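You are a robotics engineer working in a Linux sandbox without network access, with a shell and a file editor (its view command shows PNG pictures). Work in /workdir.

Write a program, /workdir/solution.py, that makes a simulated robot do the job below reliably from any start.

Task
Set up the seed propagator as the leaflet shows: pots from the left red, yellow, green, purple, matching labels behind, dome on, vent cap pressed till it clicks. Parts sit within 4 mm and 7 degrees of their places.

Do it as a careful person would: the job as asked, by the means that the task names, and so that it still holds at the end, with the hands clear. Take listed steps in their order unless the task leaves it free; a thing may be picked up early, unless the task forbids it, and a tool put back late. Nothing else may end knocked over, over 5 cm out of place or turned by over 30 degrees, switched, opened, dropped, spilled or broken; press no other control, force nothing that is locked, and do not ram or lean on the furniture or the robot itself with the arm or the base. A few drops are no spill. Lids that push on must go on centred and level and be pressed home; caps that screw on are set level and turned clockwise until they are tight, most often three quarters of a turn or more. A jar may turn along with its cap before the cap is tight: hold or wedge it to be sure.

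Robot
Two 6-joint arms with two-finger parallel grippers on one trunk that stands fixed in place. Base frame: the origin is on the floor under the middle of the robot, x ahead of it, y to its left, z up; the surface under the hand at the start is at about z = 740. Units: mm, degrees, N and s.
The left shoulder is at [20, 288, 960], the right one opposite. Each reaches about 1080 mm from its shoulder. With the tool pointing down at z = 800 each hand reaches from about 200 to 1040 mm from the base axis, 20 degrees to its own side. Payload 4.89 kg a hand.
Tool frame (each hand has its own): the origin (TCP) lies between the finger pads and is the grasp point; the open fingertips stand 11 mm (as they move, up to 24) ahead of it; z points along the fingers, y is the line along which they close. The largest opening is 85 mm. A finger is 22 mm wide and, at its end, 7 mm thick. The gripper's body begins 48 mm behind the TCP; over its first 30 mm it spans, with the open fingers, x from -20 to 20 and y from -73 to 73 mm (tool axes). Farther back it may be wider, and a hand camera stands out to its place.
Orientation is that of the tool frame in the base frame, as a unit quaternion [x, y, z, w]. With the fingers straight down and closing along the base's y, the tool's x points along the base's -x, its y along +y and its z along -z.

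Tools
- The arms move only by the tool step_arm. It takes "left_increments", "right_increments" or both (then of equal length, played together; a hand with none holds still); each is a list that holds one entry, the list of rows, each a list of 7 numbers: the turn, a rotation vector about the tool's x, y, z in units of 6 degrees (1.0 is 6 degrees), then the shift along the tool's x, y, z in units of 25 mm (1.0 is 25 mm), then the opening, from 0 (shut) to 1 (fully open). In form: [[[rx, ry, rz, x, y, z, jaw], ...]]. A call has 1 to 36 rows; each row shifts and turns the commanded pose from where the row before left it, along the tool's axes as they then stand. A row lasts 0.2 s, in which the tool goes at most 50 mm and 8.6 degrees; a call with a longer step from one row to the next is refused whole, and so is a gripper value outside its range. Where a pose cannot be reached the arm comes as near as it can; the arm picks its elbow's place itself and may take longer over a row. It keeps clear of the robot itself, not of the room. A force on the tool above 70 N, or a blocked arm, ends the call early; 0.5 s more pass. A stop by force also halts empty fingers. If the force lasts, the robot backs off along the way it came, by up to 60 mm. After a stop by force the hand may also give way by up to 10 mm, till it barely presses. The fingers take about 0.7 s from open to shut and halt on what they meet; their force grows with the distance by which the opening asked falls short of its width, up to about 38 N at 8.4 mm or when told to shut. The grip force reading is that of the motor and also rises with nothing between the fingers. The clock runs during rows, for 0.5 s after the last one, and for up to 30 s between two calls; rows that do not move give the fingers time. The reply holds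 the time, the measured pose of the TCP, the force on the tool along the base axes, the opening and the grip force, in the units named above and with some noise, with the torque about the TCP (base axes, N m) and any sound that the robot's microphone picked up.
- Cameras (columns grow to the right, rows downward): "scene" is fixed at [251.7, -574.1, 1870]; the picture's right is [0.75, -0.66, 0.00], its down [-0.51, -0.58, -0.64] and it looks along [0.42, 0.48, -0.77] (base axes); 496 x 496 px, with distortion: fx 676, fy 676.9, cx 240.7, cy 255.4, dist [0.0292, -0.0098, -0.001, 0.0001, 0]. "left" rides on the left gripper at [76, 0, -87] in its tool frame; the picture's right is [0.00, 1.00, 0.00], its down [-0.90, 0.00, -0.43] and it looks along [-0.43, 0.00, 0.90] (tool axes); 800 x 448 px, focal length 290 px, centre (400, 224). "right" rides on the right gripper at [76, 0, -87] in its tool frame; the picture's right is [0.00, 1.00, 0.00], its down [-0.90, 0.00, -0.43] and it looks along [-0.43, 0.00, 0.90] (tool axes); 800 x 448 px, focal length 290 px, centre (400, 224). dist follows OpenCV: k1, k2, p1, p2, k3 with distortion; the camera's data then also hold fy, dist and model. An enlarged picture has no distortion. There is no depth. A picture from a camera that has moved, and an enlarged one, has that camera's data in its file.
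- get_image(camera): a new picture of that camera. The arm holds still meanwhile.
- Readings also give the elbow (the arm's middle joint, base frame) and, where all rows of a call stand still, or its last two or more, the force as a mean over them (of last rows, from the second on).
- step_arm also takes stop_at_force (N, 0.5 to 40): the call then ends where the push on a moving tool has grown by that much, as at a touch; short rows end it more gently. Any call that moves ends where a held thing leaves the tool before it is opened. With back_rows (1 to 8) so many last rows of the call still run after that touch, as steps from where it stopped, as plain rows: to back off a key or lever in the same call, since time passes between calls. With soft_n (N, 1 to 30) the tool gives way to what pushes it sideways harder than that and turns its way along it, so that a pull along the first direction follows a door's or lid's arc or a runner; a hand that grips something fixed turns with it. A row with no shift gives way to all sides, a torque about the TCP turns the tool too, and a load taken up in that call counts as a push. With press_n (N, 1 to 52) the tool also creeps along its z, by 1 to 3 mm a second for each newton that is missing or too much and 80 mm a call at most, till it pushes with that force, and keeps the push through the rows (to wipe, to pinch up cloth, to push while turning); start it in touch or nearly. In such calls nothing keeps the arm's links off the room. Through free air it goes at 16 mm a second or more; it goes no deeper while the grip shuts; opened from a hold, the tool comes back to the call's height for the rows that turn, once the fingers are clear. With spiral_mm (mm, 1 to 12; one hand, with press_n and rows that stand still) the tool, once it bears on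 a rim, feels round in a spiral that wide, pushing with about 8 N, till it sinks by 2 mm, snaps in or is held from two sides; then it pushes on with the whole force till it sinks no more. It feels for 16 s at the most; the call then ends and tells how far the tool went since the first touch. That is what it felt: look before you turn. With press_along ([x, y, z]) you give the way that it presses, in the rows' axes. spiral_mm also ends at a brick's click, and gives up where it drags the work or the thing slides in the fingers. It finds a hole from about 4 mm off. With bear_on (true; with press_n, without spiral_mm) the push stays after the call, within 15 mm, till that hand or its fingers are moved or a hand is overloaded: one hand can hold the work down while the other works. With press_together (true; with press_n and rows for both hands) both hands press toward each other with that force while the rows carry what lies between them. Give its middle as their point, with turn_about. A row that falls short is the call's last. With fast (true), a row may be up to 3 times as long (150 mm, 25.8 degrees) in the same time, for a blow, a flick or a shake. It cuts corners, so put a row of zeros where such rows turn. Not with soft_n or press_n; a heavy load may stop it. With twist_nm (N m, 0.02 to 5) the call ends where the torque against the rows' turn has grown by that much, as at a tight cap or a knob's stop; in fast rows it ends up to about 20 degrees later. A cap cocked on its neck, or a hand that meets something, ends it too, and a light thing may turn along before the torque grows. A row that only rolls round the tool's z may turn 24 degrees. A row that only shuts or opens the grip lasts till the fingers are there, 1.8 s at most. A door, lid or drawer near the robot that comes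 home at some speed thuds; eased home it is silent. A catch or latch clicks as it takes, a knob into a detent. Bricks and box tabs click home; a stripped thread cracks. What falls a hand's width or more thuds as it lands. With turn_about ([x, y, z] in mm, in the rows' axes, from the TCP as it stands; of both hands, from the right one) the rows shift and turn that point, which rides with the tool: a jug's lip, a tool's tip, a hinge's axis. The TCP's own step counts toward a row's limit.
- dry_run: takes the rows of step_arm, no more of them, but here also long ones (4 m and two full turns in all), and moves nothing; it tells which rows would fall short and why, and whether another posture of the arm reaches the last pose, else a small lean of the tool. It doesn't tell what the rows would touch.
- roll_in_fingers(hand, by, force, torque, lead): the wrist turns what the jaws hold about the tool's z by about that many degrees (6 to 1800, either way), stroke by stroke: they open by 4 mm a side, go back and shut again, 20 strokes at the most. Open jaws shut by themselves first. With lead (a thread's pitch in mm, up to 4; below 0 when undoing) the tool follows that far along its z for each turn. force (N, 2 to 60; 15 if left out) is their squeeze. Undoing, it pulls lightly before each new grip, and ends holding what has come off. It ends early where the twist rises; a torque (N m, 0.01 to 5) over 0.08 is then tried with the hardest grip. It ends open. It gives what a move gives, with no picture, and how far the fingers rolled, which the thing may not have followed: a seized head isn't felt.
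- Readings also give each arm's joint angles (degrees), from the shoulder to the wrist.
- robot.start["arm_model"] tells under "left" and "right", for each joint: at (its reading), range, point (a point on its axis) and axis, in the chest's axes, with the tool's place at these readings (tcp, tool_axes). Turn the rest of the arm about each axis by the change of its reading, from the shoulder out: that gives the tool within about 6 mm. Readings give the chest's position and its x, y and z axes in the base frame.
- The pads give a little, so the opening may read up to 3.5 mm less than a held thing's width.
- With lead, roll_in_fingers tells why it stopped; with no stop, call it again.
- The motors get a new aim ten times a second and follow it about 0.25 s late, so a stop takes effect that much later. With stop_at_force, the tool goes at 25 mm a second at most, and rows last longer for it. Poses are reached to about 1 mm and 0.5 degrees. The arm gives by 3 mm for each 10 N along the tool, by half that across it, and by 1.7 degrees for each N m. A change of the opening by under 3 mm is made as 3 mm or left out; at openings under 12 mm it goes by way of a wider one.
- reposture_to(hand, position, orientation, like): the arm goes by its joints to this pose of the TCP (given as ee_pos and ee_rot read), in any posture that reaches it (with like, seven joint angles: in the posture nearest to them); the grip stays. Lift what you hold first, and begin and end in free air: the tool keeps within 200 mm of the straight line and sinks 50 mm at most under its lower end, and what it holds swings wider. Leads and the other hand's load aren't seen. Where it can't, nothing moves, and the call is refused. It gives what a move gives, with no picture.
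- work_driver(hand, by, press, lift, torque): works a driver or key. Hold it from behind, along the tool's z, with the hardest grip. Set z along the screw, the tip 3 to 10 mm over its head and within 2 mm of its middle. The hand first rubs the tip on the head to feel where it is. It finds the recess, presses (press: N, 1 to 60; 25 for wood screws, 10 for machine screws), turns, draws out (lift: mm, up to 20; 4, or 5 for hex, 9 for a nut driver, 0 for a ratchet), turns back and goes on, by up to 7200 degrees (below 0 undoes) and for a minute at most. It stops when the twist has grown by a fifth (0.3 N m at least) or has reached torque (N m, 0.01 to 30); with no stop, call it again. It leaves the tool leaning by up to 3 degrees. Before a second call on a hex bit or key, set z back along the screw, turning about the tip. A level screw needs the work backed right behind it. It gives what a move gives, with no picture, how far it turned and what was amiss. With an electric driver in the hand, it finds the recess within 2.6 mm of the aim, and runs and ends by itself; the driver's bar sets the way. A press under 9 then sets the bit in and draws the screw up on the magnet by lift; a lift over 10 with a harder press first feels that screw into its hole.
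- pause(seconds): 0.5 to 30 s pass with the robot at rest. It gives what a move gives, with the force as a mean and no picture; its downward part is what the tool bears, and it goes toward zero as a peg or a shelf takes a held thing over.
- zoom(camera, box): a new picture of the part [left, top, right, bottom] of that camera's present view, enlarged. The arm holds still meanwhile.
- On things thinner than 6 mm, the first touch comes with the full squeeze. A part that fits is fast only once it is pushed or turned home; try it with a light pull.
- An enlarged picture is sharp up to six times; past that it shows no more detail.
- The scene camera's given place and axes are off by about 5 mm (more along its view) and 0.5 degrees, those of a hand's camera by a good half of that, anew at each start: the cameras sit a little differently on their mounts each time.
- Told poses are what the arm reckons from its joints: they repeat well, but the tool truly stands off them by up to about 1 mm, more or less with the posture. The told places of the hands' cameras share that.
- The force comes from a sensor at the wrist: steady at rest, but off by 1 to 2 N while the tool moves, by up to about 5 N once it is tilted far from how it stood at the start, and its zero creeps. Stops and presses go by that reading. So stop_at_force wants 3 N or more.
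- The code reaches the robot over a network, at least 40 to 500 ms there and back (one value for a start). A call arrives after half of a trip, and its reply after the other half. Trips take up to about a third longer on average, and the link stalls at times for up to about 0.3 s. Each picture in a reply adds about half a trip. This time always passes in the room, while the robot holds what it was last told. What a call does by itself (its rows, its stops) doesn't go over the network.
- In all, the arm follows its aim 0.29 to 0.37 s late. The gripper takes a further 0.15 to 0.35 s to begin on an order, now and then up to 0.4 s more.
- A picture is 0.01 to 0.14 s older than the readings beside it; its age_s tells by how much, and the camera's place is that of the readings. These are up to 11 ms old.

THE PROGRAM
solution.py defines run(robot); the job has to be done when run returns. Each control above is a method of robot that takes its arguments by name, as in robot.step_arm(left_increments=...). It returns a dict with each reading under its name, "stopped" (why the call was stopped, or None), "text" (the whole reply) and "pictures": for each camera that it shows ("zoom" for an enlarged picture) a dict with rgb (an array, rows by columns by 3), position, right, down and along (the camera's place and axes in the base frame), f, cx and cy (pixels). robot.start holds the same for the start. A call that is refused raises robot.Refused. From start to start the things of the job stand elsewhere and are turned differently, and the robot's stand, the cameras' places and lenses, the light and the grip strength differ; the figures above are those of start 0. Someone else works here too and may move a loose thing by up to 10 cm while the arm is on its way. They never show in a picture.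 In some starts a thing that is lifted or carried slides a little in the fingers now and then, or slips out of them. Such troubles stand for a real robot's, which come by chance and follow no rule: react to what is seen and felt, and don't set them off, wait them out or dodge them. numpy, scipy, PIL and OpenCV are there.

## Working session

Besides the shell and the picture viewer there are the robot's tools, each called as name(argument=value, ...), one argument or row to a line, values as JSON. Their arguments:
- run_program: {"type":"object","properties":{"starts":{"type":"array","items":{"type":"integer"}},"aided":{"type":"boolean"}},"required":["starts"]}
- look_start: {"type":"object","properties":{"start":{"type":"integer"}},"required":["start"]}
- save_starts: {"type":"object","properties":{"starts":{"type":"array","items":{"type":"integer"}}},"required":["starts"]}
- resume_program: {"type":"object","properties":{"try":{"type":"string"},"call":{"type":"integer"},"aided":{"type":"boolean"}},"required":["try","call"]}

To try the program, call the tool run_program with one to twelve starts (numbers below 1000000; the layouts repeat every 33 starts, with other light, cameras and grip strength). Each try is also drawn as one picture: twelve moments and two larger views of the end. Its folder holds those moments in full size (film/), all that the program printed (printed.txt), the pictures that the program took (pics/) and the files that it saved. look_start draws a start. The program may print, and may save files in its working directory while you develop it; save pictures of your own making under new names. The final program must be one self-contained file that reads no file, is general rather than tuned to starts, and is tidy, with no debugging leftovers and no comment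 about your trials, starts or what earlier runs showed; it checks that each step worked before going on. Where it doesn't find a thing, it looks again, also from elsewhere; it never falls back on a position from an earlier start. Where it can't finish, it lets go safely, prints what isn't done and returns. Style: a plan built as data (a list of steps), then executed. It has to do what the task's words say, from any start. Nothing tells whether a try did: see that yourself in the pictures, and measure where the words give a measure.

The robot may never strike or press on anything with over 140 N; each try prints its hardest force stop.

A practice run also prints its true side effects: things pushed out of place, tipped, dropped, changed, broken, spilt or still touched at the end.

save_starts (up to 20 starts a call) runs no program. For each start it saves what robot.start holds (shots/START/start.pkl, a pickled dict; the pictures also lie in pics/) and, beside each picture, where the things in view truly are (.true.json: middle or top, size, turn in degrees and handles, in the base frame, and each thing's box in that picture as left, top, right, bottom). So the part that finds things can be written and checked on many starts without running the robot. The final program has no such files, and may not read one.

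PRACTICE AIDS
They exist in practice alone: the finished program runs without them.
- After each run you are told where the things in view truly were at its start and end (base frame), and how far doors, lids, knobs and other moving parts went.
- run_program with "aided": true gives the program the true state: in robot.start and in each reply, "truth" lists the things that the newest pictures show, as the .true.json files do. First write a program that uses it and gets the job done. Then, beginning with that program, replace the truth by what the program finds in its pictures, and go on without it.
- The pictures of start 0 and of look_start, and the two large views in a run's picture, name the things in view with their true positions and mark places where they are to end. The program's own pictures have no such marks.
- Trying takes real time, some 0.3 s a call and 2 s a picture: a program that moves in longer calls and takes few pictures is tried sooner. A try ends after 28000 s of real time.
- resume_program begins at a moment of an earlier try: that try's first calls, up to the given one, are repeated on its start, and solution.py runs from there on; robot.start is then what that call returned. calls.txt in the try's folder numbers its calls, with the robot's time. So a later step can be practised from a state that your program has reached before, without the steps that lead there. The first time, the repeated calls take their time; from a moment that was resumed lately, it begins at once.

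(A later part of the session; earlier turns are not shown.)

```bash
cd /workdir && cat src/p1_geometry.py src/p2_parts.py
```

```text
"""Sets up the seed propagator: pot plate, pots, labels, dome and vent cap.

Each part is known by its shape and is found by fitting that shape to the edges in the
hand cameras' pictures. Lengths are in mm, angles in degrees and forces in N. A pose is
a 4 x 4 matrix in the base frame; a part's own frame sits in the middle of its underside.
"""
from collections import Counter
from dataclasses import dataclass, replace
from functools import lru_cache
from itertools import product

import cv2
import numpy as np
from numpy.linalg import inv, norm
from scipy.ndimage import gaussian_filter1d
from scipy.spatial.transform import Rotation


# ---------------------------------------------------------------- frames and solids

def frame(position=(0, 0, 0), yaw=0.0, pitch=0.0, roll=0.0):
    pose = np.eye(4)
    pose[:3, :3] = Rotation.from_euler("ZYX", [yaw, pitch, roll], degrees=True).as_matrix()
    pose[:3, 3] = position
    return pose


def nudge(change):
    """The pose(s) for a shift and a rotation vector, given as six numbers."""
    change = np.asarray(change, float)
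    pose = np.tile(np.eye(4), change.shape[:-1] + (1, 1))
    pose[..., :3, :3] = Rotation.from_rotvec(change[..., 3:], degrees=True).as_matrix()
    pose[..., :3, 3] = change[..., :3]
    return pose


def raised(pose, height):
    return frame((0, 0, height)) @ pose


def carry(pose, points):
    return np.asarray(points, float) @ pose[:3, :3].T + pose[:3, 3]


def carry_edges(pose, edges):
    return np.hstack([carry(pose, edges[:, :3]), edges[:, 3:] @ pose[:3, :3].T])


def turn_between(a, b):
    """The rotation vector that takes pose a to pose b, in a's axes."""
    return Rotation.from_matrix(a[:3, :3].T @ b[:3, :3]).as_rotvec(degrees=True)


def heading(pose):
    return np.degrees(np.arctan2(pose[1, 0], pose[0, 0]))


def levelled(pose, height):
    return frame((*pose[:2, 3], height), heading(pose))


def slant(a, b=np.eye(4)):
    """The angle between the z axes of two poses."""
    return np.degrees(np.arccos(np.clip(a[:3, 2] @ b[:3, 2], -1, 1)))


def wrap(angle, period=360.0):
    return (angle + period / 2) % period - period / 2


@dataclass
class Solid:
    """A box or an upright cylinder in the frame of its owner."""
    centre: np.ndarray
    half: np.ndarray
    is_round: bool = False
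    is_clear: bool = False

    def distance(self, points):
        offset = points - self.centre
        excess = np.abs(offset) - self.half
        if self.is_round:
            excess = np.c_[norm(offset[:, :2], axis=1) - self.half[0], excess[:, 2]]
        return norm(np.maximum(excess, 0), axis=1) + np.minimum(excess.max(axis=1), 0)

    def hides(self, eye, points):
        """Which of the points have this solid between them and the eye."""
        start, ray, half = eye - self.centre, points - eye + 1e-9, self.half - 0.3
        near, far = np.sort([(-half - start) / ray, (half - start) / ray], axis=0)
        if self.is_round:
            square = (ray[:, :2] ** 2).sum(axis=1)
            middle = -(ray[:, :2] @ start[:2]) / square
            chord = np.sqrt(np.maximum(
                middle ** 2 - (start[:2] @ start[:2] - half[0] ** 2) / square, 0))
            near[:, 0], far[:, 0] = middle - chord, middle + chord
        enter, leave = near.max(axis=1), far.min(axis=1)
        return (enter < leave) & (leave > 0) & (enter < 1)

    def surface(self, spacing):
        axes = [np.linspace(-1, 1, int(np.ceil(2 * h / spacing)) + 1) for h in self.half]
        grid = np.stack(np.meshgrid(*axes), axis=-1).reshape(-1, 3)
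        grid = grid[np.abs(grid).max(axis=1) == 1]
        if self.is_round:
            grid[:, :2] /= np.maximum(norm(grid[:, :2], axis=1, keepdims=True), 1)
        return self.centre + grid * self.half


def box(half_x, half_y, bottom, top, x=0.0, y=0.0, is_clear=False):
    return Solid(np.array([x, y, (bottom + top) / 2]),
                 np.array([half_x, half_y, (top - bottom) / 2]), is_clear=is_clear)


def cylinder(radius, bottom, top):
    return Solid(np.array([0, 0, (bottom + top) / 2]),
                 np.array([radius, radius, (top - bottom) / 2]), is_round=True)


def line(start, end, count):
    """Edge samples: each row is a point and the edge's direction there."""
    start, span = np.array(start, float), np.subtract(end, start)
    along = (np.arange(count)[:, None] + 0.7) / (count + 0.4)
    return np.hstack([start + along * span, np.tile(span / norm(span), (count, 1))])


def rectangle(half_x, half_y, z, counts, x=0.0, y=0.0):
    return np.vstack(
        [line((x - half_x, y + s * half_y, z), (x + half_x, y + s * half_y, z), counts[0])
         for s in (-1, 1)]
        + [line((x + s * half_x, y - half_y, z), (x + s * half_x, y + half_y, z), counts[1])
           for s in (-1, 1)])


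def circle(radius, z, count, x=0.0, y=0.0):
    angle = np.linspace(0, 2 * np.pi, count, endpoint=False)
    cos, sin, zero = np.cos(angle), np.sin(angle), np.zeros(count)
    return np.c_[x + radius * cos, y + radius * sin, z + zero, -sin, cos, zero]


def uprights(half_x, half_y, bottom, top, count):
    return np.vstack([line((sx * half_x, sy * half_y, bottom), (sx * half_x, sy * half_y, top), count)
                      for sx in (-1, 1) for sy in (-1, 1)])


def clearance(points, solids):
    """The least distance from the points to the (pose, solid) pairs, counted up to 30 mm."""
    least = 30.0
    for pose, solid in solids:
        local = carry(inv(pose), points)
        near = local[(np.abs(local - solid.centre) < solid.half + least).all(axis=1)]
        least = solid.distance(near).min(initial=least)
        if least <= 0:
            break
    return least


def robust_fit(misfit, values, softness, trust):
    """Makes misfit(values) small, heeding outliers little; each value has a unit prior."""
    for _ in range(5):
        errors = misfit(values)
        slopes = np.array([misfit(values + 1e-3 * unit) - errors for unit in np.eye(len(values))]) / 1e-3
        weighted = slopes * trust / (1 + (errors / softness) ** 2)
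        values = values - np.linalg.solve(weighted @ slopes.T + np.eye(len(values)),
                                          weighted @ errors + values)
    return values


# ---------------------------------------------------------------- the parts

@dataclass(eq=False)
class Grip:
    """Where a part is held to set it down: the jaws close along its x axis, between two heights."""
    width: float
    low: float
    high: float


@dataclass(eq=False)
class Pinch:
    """Where a fallen part can be picked up."""
    width: float
    patch: np.ndarray    # a row of points, midway between the jaws
    jaws: np.ndarray     # a frame in the middle of the patch; the jaws close along its y


def across(width, low, high):
    return Pinch(width, np.linspace((0, 0, low), (0, 0, high), 9), frame((0, 0, (low + high) / 2), 90))


@dataclass(eq=False)
class Shape:
    height: float
    symmetry: float            # the turn about z that leaves it the same; 0 for a round part
    cell: float                # the spacing of the grid on which it is searched for
    outline: np.ndarray        # a few edges that show from anywhere above
    edges: np.ndarray
    solids: list
    contour: np.ndarray = None    # rounded upper edges, anticlockwise; they show only against the background
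    skin: np.ndarray = None    # points that show its colour
    halo: np.ndarray = None    # points beside it that show another colour: in its plane if flat, else facing the eye
    is_flat: bool = False      # seen edge on, it looks like any straight edge
    grip: Grip = None
    pinches: tuple = ()
    entry: float = 0.0         # how far it goes down into its seat
    tip: float = 0.3           # how far from level it may rest
    landmark: "Shape" = None   # a round feature by which it is found
    stand: Solid = None        # the holder that it stands in

    @property
    def all_edges(self):
        return self.edges if self.contour is None else np.vstack([self.edges, self.contour[::2]])

    @property
    def radius(self):
        return norm(self.edges[:, :2], axis=1).max()

    @property
    def centre(self):
        return self.edges[:, :3].mean(axis=0)

    def slop(self, size):
        """The shifts along its axes and the turns about them that move its edges by about `size`."""
        squares = self.edges[:, :3].var(axis=0)
        turns = np.degrees(size / np.sqrt(squares.sum() - squares))
        return np.r_[size, size, size, turns * (1, 1, bool(self.symmetry))]


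TABLE = 740.0
BOARD = 12.0    # the thickness of the boards on which the parts are laid out
ROW = ("red", "yellow", "green", "purple")    # from the left
STATIONS = (-111.0, -45.0, 45.0, 111.0)       # their places along the plate
HOLE_Y, SOCKET_Y = -10.0, 31.0

TROUGH = Shape(
    height=52, symmetry=180, cell=6,
    outline=rectangle(150.5, 55.5, 52, (8, 4)),
    edges=np.vstack([rectangle(152, 57, 52, (40, 18)), rectangle(149, 54, 52, (20, 9)),
                     rectangle(146, 51, 49, (10, 5))]),
    solids=[box(152, 57, 0, 5)]
    + [box(152, 1.5, 0, 52, y=s * 55.5) for s in (-1, 1)]
    + [box(1.5, 57, 0, 52, x=s * 150.5) for s in (-1, 1)]
    + [box(152, 3, 0, 49, y=s * 54) for s in (-1, 1)]
    + [box(3, 57, 0, 49, x=s * 149) for s in (-1, 1)],
    skin=rectangle(149, 54, 50, (6, 3))[:, :3])

PLATE = Shape(
    height=34, symmetry=360, cell=6,
    outline=np.vstack([rectangle(145, 50, 4, (3, 1))]
                      + [circle(23, 4, 5, x, HOLE_Y) for x in STATIONS]),
    edges=np.vstack([rectangle(145, 50, 4, (24, 9))]
                    + [circle(23, 4, 24, x, HOLE_Y) for x in STATIONS]
                    + [rectangle(10.4, 4.9, 16, (4, 2), x, SOCKET_Y) for x in STATIONS]
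                    + [rectangle(7.3, 1.8, 14.5, (4, 1), x, SOCKET_Y) for x in STATIONS]),
    solids=[box(145, 50, 0, 4), box(5, 22, 4, 34)]
    + [box(10.4, 4.9, 4, 14.5, x, SOCKET_Y) for x in STATIONS],
    grip=Grip(width=10, low=9, high=34), entry=14, tip=1.5)

POT = Shape(
    height=53, symmetry=0, cell=3,
    outline=circle(25.2, 53, 16),
    edges=np.vstack([circle(26, 53, 40), circle(24.3, 53, 40), circle(26, 33, 24),
                     circle(18, 0, 20)]),
    solids=[cylinder(26, 33, 52), cylinder(20.5, 16, 33), cylinder(18.6, 0, 16)],
    skin=np.vstack([circle(25.2, 52, 7), circle(25.2, 48, 9)])[:, :3],
    grip=Grip(width=52, low=37, high=53), pinches=(across(41, 4, 24), across(52, 36, 50)), entry=33)

LABEL = Shape(
    height=43, symmetry=180, cell=3,
    outline=np.vstack([line((-19, 0, z), (19, 0, z), 4) for z in (15, 43)]
                      + [line((x, 0, 15), (x, 0, 43), 3) for x in (-19, 19)]),
    edges=np.vstack([rectangle(19, 1.2, 42.8, (0, 1)), uprights(19, 0.8, 15, 43, 7),
                     rectangle(6, 1.2, 15.1, (6, 0), x=-13), rectangle(6, 1.2, 15.1, (6, 0), x=13),
                     uprights(7, 1.5, 3, 15, 5), line((-4, 0, -0.3), (4, 0, -0.3), 8)]
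                    + [line((4 * s, 0, 0), (7 * s, 0, 3), 3) for s in (-1, 1)]),
    contour=np.vstack([line((19 * s, 1.2 * s, 42.8), (-19 * s, 1.2 * s, 42.8), 20) for s in (-1, 1)]),
    solids=[box(19, 1.3, 15.1, 42.8), box(7, 1.5, 3, 15)],
    skin=np.array([(x, 0, z) for x in (-15, -5, 5, 15) for z in (20, 39)], float),
    halo=np.array([(-26, 0, 24), (-26, 0, 38), (26, 0, 24), (26, 0, 38),
                   (-10, 0, 56), (10, 0, 56), (-15, 0, 6), (15, 0, 6)], float),
    is_flat=True, grip=Grip(width=38, low=21, high=43),
    pinches=(across(14, 4, 13), across(38, 16, 26), across(38, 24, 38),
             Pinch(43, np.linspace((-4, 0, 21.5), (4, 0, 21.5), 9), frame((0, 0, 21.5), roll=90))),
    entry=15, tip=0.5, stand=box(12, 6, 0, 13))

KNOB = Shape(
    height=93, symmetry=0, cell=3,
    outline=np.vstack([circle(8.9, 93.3, 10), circle(19, 86, 10)]),
    edges=np.vstack([circle(8.9, 93.3, 36), circle(19, 86, 40), circle(19, 68, 28)]),
    solids=[cylinder(19, 68, 86), cylinder(12.4, 86, 92)], tip=4)

DOME = Shape(
    height=93, symmetry=180, cell=3,
    outline=KNOB.outline,
    edges=np.vstack([KNOB.edges, rectangle(144.3, 49.4, 0, (24, 8)),
                     rectangle(142.4, 47.2, 0.7, (24, 8))]),
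    solids=KNOB.solids + [box(144.5, 49.5, 0, 68, is_clear=True)],
    grip=Grip(width=38, low=71, high=86), entry=10, tip=4, landmark=KNOB)

CAP = Shape(
    height=16, symmetry=0, cell=3,
    outline=circle(18.2, 16, 16),
    edges=np.vstack([circle(17.65, 16.3, 48), circle(19, 0, 40), circle(14, 0, 24)]),
    contour=circle(19, 14.5, 48),
    solids=[cylinder(18.9, 0, 14.4), cylinder(17.9, 14, 16.5)],
    skin=np.vstack([circle(13, 15, 7), circle(12, 4, 5)])[:, :3], halo=circle(28, 0, 8)[:, :3],
    grip=Grip(width=38, low=2.5, high=16), pinches=(across(38, 2, 12),), entry=7)

# A colour is its hue, the spread of that hue, and its least saturation in shade and in glare.
COLOURS = {"red": (0, 16, 0.45, 0.3), "orange": (20, 11, 0.66, 0.64), "yellow": (42, 14, 0.70, 0.66),
           "green": (102, 36, 0.45, 0.15), "blue": (218, 30, 0.18, 0.18), "purple": (296, 42, 0.32, 0.12)}


@dataclass(eq=False)
class Part:
    name: str
    shape: Shape
    colour: str = None
    parent: "Part" = None
    seat: np.ndarray = None    # its place, in its parent's frame
    pose: np.ndarray = None
    is_seated: bool = False
    holder: "Arm" = None
    is_astray: bool = False    # it has left the pose that is noted for it
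    has_fallen: bool = False   # it may lie any way

    @property
    def middle(self):
        return carry(self.pose, (0, 0, self.shape.height / 2))

    @property
    def place(self):
        return self.parent.pose @ self.seat

    @property
    def heights(self):
        return carry(self.pose, self.shape.edges[:, :3])[:, 2]

    def placed_solids(self):
        return [(self.pose, solid) for solid in self.shape.solids]


def parts_list():
    trough = Part("trough", TROUGH, "blue", is_seated=True)
    plate = Part("plate", PLATE, None, trough, frame((0, 0, 38)))
    dome = Part("dome", DOME, None, plate, frame((0, 0, 4)))
    parts = [trough, plate, dome, Part("cap", CAP, "orange", dome, frame((0, 0, 86)))]
    for colour, x in zip(ROW, STATIONS):
        parts += [Part(f"{colour} pot", POT, colour, plate, frame((x, HOLE_Y, -29))),
                  Part(f"{colour} label", LABEL, colour, plate, frame((x, SOCKET_Y, 1)))]
    return {part.name: part for part in parts}
```

```bash
cd /workdir && cat src/p3_vision.py
```

```text
# ---------------------------------------------------------------- seeing

EDGE_BINS = 8
RANDOM = np.random.default_rng(0)


class View:
    """A picture with the pose of its camera, and the maps that are derived from it."""

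    def __init__(self, picture, mount, blinds):
        axes = np.array([picture["right"], picture["down"], picture["along"]], float).T
        self.told = np.eye(4)
        self.told[:3, :3] = Rotation.from_matrix(axes).as_matrix()
        self.told[:3, 3] = picture["position"]
        self.camera = self.told @ mount
        self.blinds = blinds
        self.focal = float(picture["f"])
        self.centre = np.array([picture["cx"], picture["cy"]], float) - 0.5
        rgb = np.asarray(picture["rgb"], np.float32)
        self.size = np.array(rgb.shape[1::-1])
        self.smooth = cv2.GaussianBlur(rgb, (0, 0), 0.8)
        self.hsv = cv2.cvtColor(self.smooth, cv2.COLOR_RGB2HSV)
        self.directed = self._directed_edges(rgb)
        self._maps = {}

    @staticmethod
    def _directed_edges(rgb):
        """How clearly an edge runs through each pixel, for each direction, from 0 to 1."""
        level = np.log(cv2.GaussianBlur(rgb, (0, 0), 1.0) + 16)
        gx = cv2.Sobel(level, cv2.CV_32F, 1, 0, scale=1 / 8)
        gy = cv2.Sobel(level, cv2.CV_32F, 0, 1, scale=1 / 8)
        xx, xy, yy = (gx * gx).mean(axis=2), (gx * gy).mean(axis=2), (gy * gy).mean(axis=2)
        maps = []
        for angle in np.arange(EDGE_BINS) * np.pi / EDGE_BINS:
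            cos, sin = float(np.cos(angle)), float(np.sin(angle))
            along = cos * cos * xx + 2 * cos * sin * xy + sin * sin * yy
            across = np.sqrt(np.maximum(xx + yy - 4 * along, 0))
            maps.append(across / (across + 0.035))
        return maps

    def edge_maps(self, slack):
        """The edge maps, widened by `slack` pixels; clutter of all directions counts less."""
        if slack not in self._maps:
            maps = np.array([widened(m, slack) for m in self.directed])
            self._maps[slack] = maps - 0.5 * maps.min(axis=0)
        return self._maps[slack]

    def colour_map(self, colour, slack):
        if (colour, slack) not in self._maps:
            hue, spread, *saturations = COLOURS[colour]
            saturation = np.interp(self.hsv[..., 2], (100, 170), saturations)
            likeness = np.exp(-0.5 * (wrap(self.hsv[..., 0] - hue) / spread) ** 4)
            likeness *= np.clip((self.hsv[..., 1] - saturation) / 0.2 + 0.5, 0, 1)
            likeness *= np.clip(self.hsv[..., 2] / 15 - 0.7, 0, 1)
            self._maps[colour, slack] = widened(likeness, slack)
        return self._maps[colour, slack]

    def project(self, points, camera=None):
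        camera = self.camera if camera is None else camera
        local = (points - camera[:3, 3]) @ camera[:3, :3]
        return self.centre + self.focal * local[:, :2] / np.maximum(local[:, 2:], 1)

    def ground(self, pixels, height):
        """Where the rays through these pixels meet a level plane."""
        rays = np.c_[(pixels - self.centre) / self.focal, np.ones(len(pixels))] @ self.camera[:3, :3].T
        drop = np.maximum(-rays[:, 2:], 0.3)
        return self.camera[:3, 3] + rays * (self.camera[2, 3] - height) / drop

    def scale(self, point):
        """Pixels per mm at a point."""
        return self.focal / max((point - self.camera[:3, 3]) @ self.camera[:3, 2], 30)

    def shows(self, points, solids):
        pixels = self.project(points)
        seen = ((pixels > 5) & (pixels < self.size - 6)).all(axis=1)
        return seen & self.faces(points, self.blinds + solids)

    def faces(self, points, solids):
        """Which of the points none of the solids hides."""
        free = np.ones(len(points), bool)
        for pose, solid in solids:
            if not solid.is_clear:
                back = inv(pose)
                free &= ~solid.hides(carry(back, self.camera[:3, 3]), carry(back, points))
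        return free

    def _look_up(self, maps, points, poses, directions=None):
        """The mean of the map's values at the points, for each of many poses."""
        local = (inv(self.camera) @ poses).astype(np.float32)
        place = local[:, :3, :3] @ points.T.astype(np.float32) + local[:, :3, 3:]
        depth = np.maximum(place[:, 2], 1)
        x, y = place[:, 0] / depth, place[:, 1] / depth
        column = (x * self.focal + float(self.centre[0] + 0.5)).astype(np.int32)
        row = (y * self.focal + float(self.centre[1] + 0.5)).astype(np.int32)
        inside = (column > 0) & (column < self.size[0]) & (row > 0) & (row < self.size[1])
        index = (row * int(self.size[0]) + column) * inside
        if directions is not None:
            way = local[:, :3, :3] @ directions.T.astype(np.float32)
            angle = np.arctan2(way[:, 1] - y * way[:, 2], way[:, 0] - x * way[:, 2])
            bins = (angle * (EDGE_BINS / np.pi) + EDGE_BINS + 0.5).astype(np.int32) % EDGE_BINS
            index = index + bins * int(self.size.prod())
        return (maps.ravel()[index] * inside).mean(axis=1)

    def blobs(self, colour, points):
        """How much each point looks like the middle of a small thing of that colour."""
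        likeness = self.colour_map(colour, 0)
        near, wide = (cv2.blur(likeness, (int(size * self.scale(points.mean(axis=0))) + 1,) * 2) for size in (16, 110))
        pixels = np.clip(self.project(points), 0, self.size - 1).astype(int)
        return (near - 0.8 * wide)[pixels[:, 1], pixels[:, 0]]

    def colour_match(self, part, skin, poses, slack):
        if part.colour is None or len(skin) == 0:
            return np.ones(len(poses))
        match = self._look_up(self.colour_map(part.colour, slack), skin, poses)
        if part.shape.is_flat:
            rays = poses[:, :3, 3] - self.camera[:3, 3]
            match *= np.clip(5 * np.abs((rays * poses[:, :3, 1]).sum(axis=1)) / norm(rays, axis=1), 0.3, 1)
        else:
            poses = poses @ frame(part.shape.centre)
            poses[:, :3, :3] = self.camera[:3, :3]
        if part.shape.halo is not None:
            match *= 1 - 0.8 * self._look_up(self.colour_map(part.colour, 0), part.shape.halo, poses)
        return match

    def match(self, part, edges, skin, poses, slack):
        """How well the picture bears out each of the poses."""
        strength = self._look_up(self.edge_maps(slack), edges[:, :3], poses, edges[:, 3:])
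        return strength * np.clip(self.colour_match(part, skin, poses, slack) / 0.65, 0.2, 1)

    def profiles(self, edges, steps):
        """The colours across each edge sample, with its pixel and its normal."""
        pixels = self.project(edges[:, :3])
        along = self.project(edges[:, :3] + 0.1 * edges[:, 3:]) - pixels
        along /= norm(along, axis=1, keepdims=True) + 1e-9
        normal = np.c_[-along[:, 1], along[:, 0]]
        profile = 0
        for aside in (-2, -1, 0, 1, 2):
            at = ((pixels + aside * along)[:, None] + steps[:, None] * normal[:, None]).astype(np.float32)
            profile = profile + cv2.remap(self.smooth, at[..., 0], at[..., 1], cv2.INTER_LINEAR,
                                          borderMode=cv2.BORDER_REPLICATE) / 5
        return profile, pixels, normal

    def nearest_edges(self, edges, reach):
        """Finds the picture's edge beside each sample: (found, its pixel, its normal)."""
        steps = np.arange(-reach - 1, reach + 1.01, 0.5)
        profile, pixels, normal = self.profiles(edges, steps)
        slope = norm(profile[:, 2:] - profile[:, :-2], axis=2)
        before, peak, after, steps = slope[:, :-2], slope[:, 1:-1], slope[:, 2:], steps[2:-2]
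        merit = np.sqrt(peak) * np.exp(-0.5 * (steps / reach) ** 2)
        merit *= (peak >= before) & (peak >= after) & (peak > 2.5)
        best = np.arange(len(edges)), merit.argmax(axis=1)
        bend = np.minimum(before[best] - 2 * peak[best] + after[best], -1e-6)
        offset = steps[best[1]] + np.clip(0.25 * (before[best] - after[best]) / bend, -0.5, 0.5)
        return merit[best] > 0, pixels + normal * offset[:, None], normal


def widened(image, slack):
    if slack == 0:
        return image
    disc = cv2.getStructuringElement(cv2.MORPH_ELLIPSE, (2 * slack + 1, 2 * slack + 1))
    return cv2.GaussianBlur(cv2.dilate(image, disc), (0, 0), 0.4 * slack)


@dataclass
class Freedom:
    """How far a part may be from where it is thought to be, along and about the axes of `pivot`."""
    pivot: np.ndarray
    spread: np.ndarray

    def moved(self, pose, amounts):
        return self.pivot @ nudge(amounts * self.spread) @ inv(self.pivot) @ pose


def resting(part, shift, rise, turn, tip=None):
    """The freedom of a part that stands on something."""
    tip = part.shape.tip if tip is None else tip
    pivot = frame(carry(part.pose, part.shape.outline[:, :3].mean(axis=0)))
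    return Freedom(pivot, np.array([shift, shift, rise, tip, tip, turn * bool(part.shape.symmetry)]))


def adrift(part, shift, swing=None):
    """The freedom of a part that may shift any way, and turn so that its edges swing by that much."""
    spread = np.r_[shift, shift, shift, part.shape.slop(swing or shift)[3:]]
    return Freedom(part.pose @ frame(part.shape.centre), spread)


@dataclass
class Sighting:
    pose: np.ndarray
    share: float = 0.0      # of the part's edges, the share that is in view
    support: float = 0.0    # of those, the share that the picture bears out
    colour: float = 0.0
    merit: float = 0.0

    @property
    def rank(self):
        return self.merit * self.support * self.share ** 0.5

    @property
    def is_sure(self):
        """Good enough for a part that is seen where it is expected."""
        return self.support > 0.5 and self.merit > 0.15 and self.colour > (0.4 if self.support < 0.75 else 0.2)

    @property
    def is_plain(self):
        """Good enough for a part that might be anywhere."""
        return self.share > 0.6 and self.support > 0.55 and self.support * self.colour * self.merit > 0.28


def exposed(view, part, pose):
    """The part's edges that face the camera, in the part's frame."""
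    shape = part.shape
    own = [(pose, solid) for solid in shape.solids]
    if shape.stand is not None and part.holder is None and slant(pose) < 10:
        own.append((pose, shape.stand))
    edges = shape.edges
    if shape.contour is not None:
        to_eye = carry(inv(pose), view.camera[:3, 3]) - shape.contour[:, :3]
        outward = np.cross(to_eye, shape.contour[:, 3:])[:, 2]
        edges = np.vstack([edges, shape.contour[outward * to_eye[:, 2] < 0]])
    return edges[view.faces(carry(pose, edges[:, :3]), own)]


def in_view(view, part, pose, others):
    """The part's edges and skin points that the camera can see, in the part's frame."""
    edges = exposed(view, part, pose)
    skin = np.zeros((0, 3)) if part.shape.skin is None else part.shape.skin
    seen = view.shows(carry(pose, np.vstack([edges[:, :3], skin])), others)
    return edges[seen[:len(edges)]], skin[seen[len(edges):]]


def misfits(view, camera, pose, edges, pixels, normals):
    return ((view.project(carry(pose, edges[:, :3]), camera) - pixels) * normals).sum(axis=1)


def paired(view, edges, pose, reach):
    found, pixels, normals = view.nearest_edges(carry_edges(pose, edges), reach)
    return edges[found], pixels[found], normals[found]


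def sights(views, part, pose, others):
    """Each view that shows enough of the part, with the edges and skin points that it shows."""
    found = [(view, *in_view(view, part, pose, others)) for view in views]
    return [sight for sight in found if len(sight[1]) >= 15]


def appraise(views, part, pose, others):
    marks = []
    for view, edges, skin in sights(views, part, pose, others):
        errors = misfits(view, view.camera, pose, *paired(view, edges, pose, 2.5))
        tolerance = max(0.9, 0.25 * view.scale(pose[:3, 3]))
        marks.append((len(edges) / len(exposed(view, part, pose)), (np.abs(errors) < tolerance).sum() / len(edges),
                      view.colour_match(part, skin, pose[None], 1)[0], view.match(part, edges, skin, pose[None], 0)[0]))
    if not marks:
        return Sighting(pose)
    shares, rest = np.array(marks)[:, 0], np.array(marks)[:, 1:]
    return Sighting(pose, shares.sum() / len(views), *np.average(rest, axis=0, weights=shares))


def pair_up(seen, pose, reach):
    return [(view, paired(view, edges, pose, reach)) for view, edges, _ in seen]


def all_misfits(pairs, pose):
    return np.concatenate([misfits(view, view.camera, pose, *pair) for view, pair in pairs])


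def polish(views, part, amounts, freedom, others):
    """Fits the part's edges to the pictures', to a fraction of a pixel."""
    for reach in (3.5, 2.5, 2.0):
        pose = freedom.moved(part.pose, amounts)
        pairs = pair_up(sights(views, part, pose, others), pose, reach)
        if not pairs:
            break
        amounts = robust_fit(lambda trial: all_misfits(pairs, freedom.moved(part.pose, trial)), amounts,
                             softness=reach / 4, trust=100 / (len(all_misfits(pairs, pose)) + 100))
    return appraise(views, part, freedom.moved(part.pose, amounts), others)


def likely_moves(views, part, centre, freedom, others):
    """Lets many random poses slide onto the pictures' edges, and gives the best few."""
    pose = freedom.moved(part.pose, centre)
    seen = sights(views, part, pose, others)
    if not seen:
        return [centre]
    pairs = [(view, (edges, *view.profiles(carry_edges(pose, edges), np.zeros(1))[1:])) for view, edges, _ in seen]
    slopes = 10 * np.array([all_misfits(pairs, freedom.moved(part.pose, centre + step)) for step in 0.1 * np.eye(6)])
    reach = int(min(3 * norm(slopes, axis=0).max() + 6, 90))
    profile = np.vstack([view.profiles(carry_edges(pose, edges), np.arange(-reach, reach + 1.0))[0]
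                         for view, edges, _ in seen])
    contrast = (np.gradient(np.log(profile + 16), axis=1) ** 2).mean(axis=2)
    peaks = (contrast >= np.roll(contrast, 1, axis=1)) & (contrast >= np.roll(contrast, -1, axis=1))
    strength = peaks * contrast / (contrast + 0.025 ** 2)
    give = inv(0.6 * slopes @ slopes.T + 4 * np.eye(6))
    trials = np.vstack([centre, RANDOM.normal(size=(500, 6))])
    for blur in (4, 3, 2, 1.5, 1.2):
        pull = blur ** 2 * np.gradient(np.log(gaussian_filter1d(strength, blur, axis=1) + 0.04 / blur), axis=1)
        for _ in range(4):
            index = np.clip(np.rint((trials - centre) @ slopes).astype(int) + reach, 0, 2 * reach)
            trials += (pull[np.arange(len(pull)), index] @ slopes.T - 4 * trials) @ give
    poses = freedom.moved(part.pose, trials)
    merits = np.mean([view.match(part, edges, skin, poses, 0) for view, edges, skin in seen], axis=0)
    merits -= 0.002 * (trials ** 2).sum(axis=1)
    best = []
    for _ in range(2):
        best.append(trials[merits.argmax()])
        merits[np.abs((trials - best[-1]) @ slopes).mean(axis=1) < 1] = -np.inf
    return best


def track(views, part, freedom, others):
    """Finds a part near the pose that it is thought to have."""
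    first = likely_moves(views, part, np.zeros(6), freedom, others)[0]
    starts = [np.zeros(6), first, *likely_moves(views, part, first, freedom, others)]
    fits = [(polish(views, part, start, freedom, others), 1 + 0.01 * start @ start) for start in starts]
    return max(fits, key=lambda fit: fit[0].rank / fit[1])[0]


def best_of(view, part, poses, slack, rise, others):
    """Follows up the few most likely of many poses, and gives the best sighting."""
    shape = part.shape
    merits = view.match(part, shape.all_edges, shape.skin, poses, slack)
    fits = []
    while len(poses) and len(fits) < 5:
        guess = replace(part, pose=poses[merits.argmax()])
        turn = np.degrees(shape.cell / shape.radius)
        fits.append(track([view], guess, resting(guess, shape.cell, rise, turn), others))
        apart = norm((poses - guess.pose)[:, :3] @ (shape.radius, 0, 0, 1), axis=1) > 12
        poses, merits = poses[apart], merits[apart]
    return max(fits, key=lambda fit: fit.rank, default=Sighting(np.eye(4)))


def search(view, part, posture, others, rise):
    """Looks all over the picture for a part that lies like `posture`, give or take `rise`."""
    shape = part.shape
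    if shape.landmark is not None:
        return search_by_landmark(view, part, posture, others, rise + 2)
    height = carry(posture, shape.outline[:, :3])[:, 2].mean()
    corners = view.ground(np.array([(0, 0), (0, 1), (1, 0), (1, 1)]) * view.size, height)
    spans = [np.arange(low, high, shape.cell)
             for low, high in zip(corners.min(axis=0)[:2], corners.max(axis=0)[:2])]
    places = np.stack(np.meshgrid(*spans, [0.0]), axis=-1).reshape(-1, 3)
    places = places[view.shows(places + (0, 0, height), others)]
    slack = int(round(0.7 * shape.cell * view.scale(corners.mean(axis=0))))
    period = shape.symmetry if slant(posture) < 1 else 360
    poses = []
    for yaw in np.arange(0, max(period, 1), np.degrees(1.3 * shape.cell / shape.radius)):
        trials = np.tile(frame(yaw=yaw) @ posture, (len(places), 1, 1))
        trials[:, :3, 3] += places
        if part.colour is not None:
            trials = trials[view.colour_match(part, shape.skin, trials, slack) > 0.4]
        merit = view.match(part, shape.outline, shape.skin, trials, slack)
        poses.append(trials[np.argsort(-merit)[:60]])
    return best_of(view, part, np.concatenate(poses), slack, rise, others)


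def search_by_landmark(view, part, posture, others, rise):
    """Finds the part's round landmark, then tries all headings and small tilts about it."""
    landmark = search(view, replace(part, shape=part.shape.landmark), posture, others, rise)
    if not landmark.is_sure:
        return Sighting(posture)
    centre = part.shape.outline[:, :3].mean(axis=0)
    tips = np.linspace(-2, 2, 9) * part.shape.tip
    turns = np.stack(np.meshgrid(np.arange(0, 180, 1.5), tips, tips), axis=-1).reshape(-1, 3)
    poses = np.tile(frame(carry(landmark.pose, centre)), (len(turns), 1, 1))
    poses[:, :3, :3] = Rotation.from_euler("ZYX", turns, degrees=True).as_matrix()
    slack = int(round(1.5 * view.scale(landmark.pose[:3, 3])))
    return best_of(view, part, poses @ frame(-centre), slack, rise, others)


def scatter(views, part, target, reach, others):
    """Random poses round a spot: a small part lies any way where its colour shows, a large one tips."""
    if part.shape.radius > 50:
        changes = RANDOM.normal(size=(40000, 6)) * (reach / 4, reach / 4, 25, 35, 10, 20)
        turns = nudge(changes * (0, 0, 0, 1, 1, 1))
        return nudge(changes * (1, 1, 1, 0, 0, 0)) @ frame(target, heading(part.pose)) @ turns
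    spots = target + RANDOM.normal(size=(150000, 3)) * (reach / 2, reach / 2, 0)
    spots[:, 2] = RANDOM.uniform(TABLE, TABLE + 150, len(spots))
    likeness = np.mean([view.blobs(part.colour, spots) for view in views], axis=0)
    best = np.argsort(-likeness)[:6000]
    spots, likeness = spots[best], likeness[best].clip(0.01) ** 3
    for pose, solid in others:
        likeness[solid.distance(carry(inv(pose), spots)) < (0 if solid.is_clear else 2)] *= 1e-3
    poses = np.tile(np.eye(4), (30000, 1, 1))
    poses[:, :3, 3] = spots[RANDOM.choice(len(spots), len(poses), p=likeness / likeness.sum())]
    poses[:, :3, :3] = Rotation.from_quat(RANDOM.normal(size=(len(poses), 4))).as_matrix()
    return poses


def search_fallen(views, part, target, others, reach):
    """Looks round a spot for a part that may lie any way, by letting random poses settle on its edges."""
    shape = part.shape
    back = frame(-shape.centre)
    edges = shape.all_edges[::len(shape.all_edges) // 80 + 1]

    def merits(poses, size):
        flat = poses.reshape(-1, 4, 4) @ back
        marks = np.mean([view.match(part, edges, shape.skin, flat, round(0.6 * size * view.scale(target)))
                         for view in views], axis=0)
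        if not shape.pinches:
            marks *= flat[:, 2, 2] > -0.2
        return marks.reshape(poses.shape[:-2])

    sizes = np.array([6, 6, 5, 4, 4, 3, 3, 2, 2, 1.5, 1.5]) * (1 if shape.radius < 50 else 1.6)
    poses = scatter(views, part, target, reach, others)
    poses = poses[np.argsort(-merits(poses, sizes[0]))[:80]]
    for size in sizes:
        changes = RANDOM.normal(size=(len(poses), 80, 6)) * shape.slop(0.55 * size)
        changes[:, 0] = 0
        trials = poses[:, None] @ nudge(changes.reshape(-1, 6)).reshape(len(poses), -1, 4, 4)
        marks = merits(trials, size)
        poses = trials[np.arange(len(poses)), marks.argmax(axis=1)][np.argsort(-marks.max(axis=1))]
    fits = []
    while len(poses) and len(fits) < 6:
        guess = replace(part, pose=poses[0] @ back)
        fits.append(track(views, guess, adrift(guess, 2), others))
        poses = poses[norm((poses - poses[0])[:, :3] @ (0, 0, 15, 1), axis=1) > 5]
    best = max(fits, key=lambda fit: fit.rank)
    if not shape.symmetry and best.colour > 0.4:
        centre = carry(best.pose, shape.centre)
        for index, up in enumerate(np.linspace(1, -1, 30)):
            guess = replace(part, pose=frame(centre, 137.5 * index, np.degrees(np.arccos(up))) @ back)
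            fits.append(track(views, guess, adrift(guess, 2.5), others))
    return max(fits, key=lambda fit: fit.rank)


def fit_mount(seen, parts):
    """Finds how a camera truly sits on its hand, from (view, part, edges, pose) of many views.

    Returns the correction to the camera's told pose, the parts' poses and the typical misfit.
    """
    freedoms = [resting(part, 10, 10, 5) for part in parts]
    mount_spread = np.array([5, 5, 8, 0.6, 0.6, 0.6])
    pairs = [(view, part, paired(view, edges, pose, 2.0)) for view, part, edges, pose in seen]

    def unpack(values):
        return nudge(values[:6] * mount_spread), {
            part: freedom.moved(part.pose, amounts)
            for part, freedom, amounts in zip(parts, freedoms, values[6:].reshape(-1, 6))}

    def misfit(values):
        mount, poses = unpack(values)
        return np.concatenate([misfits(view, view.told @ mount, poses[part], *pair) for view, part, pair in pairs])

    values = np.zeros(6 + 6 * len(parts))
    for softness in (20.0, 2.0, 0.5):
        values = robust_fit(misfit, values, softness, trust=1.0)
    return *unpack(values), np.quantile(np.abs(misfit(values)), 0.7)
```

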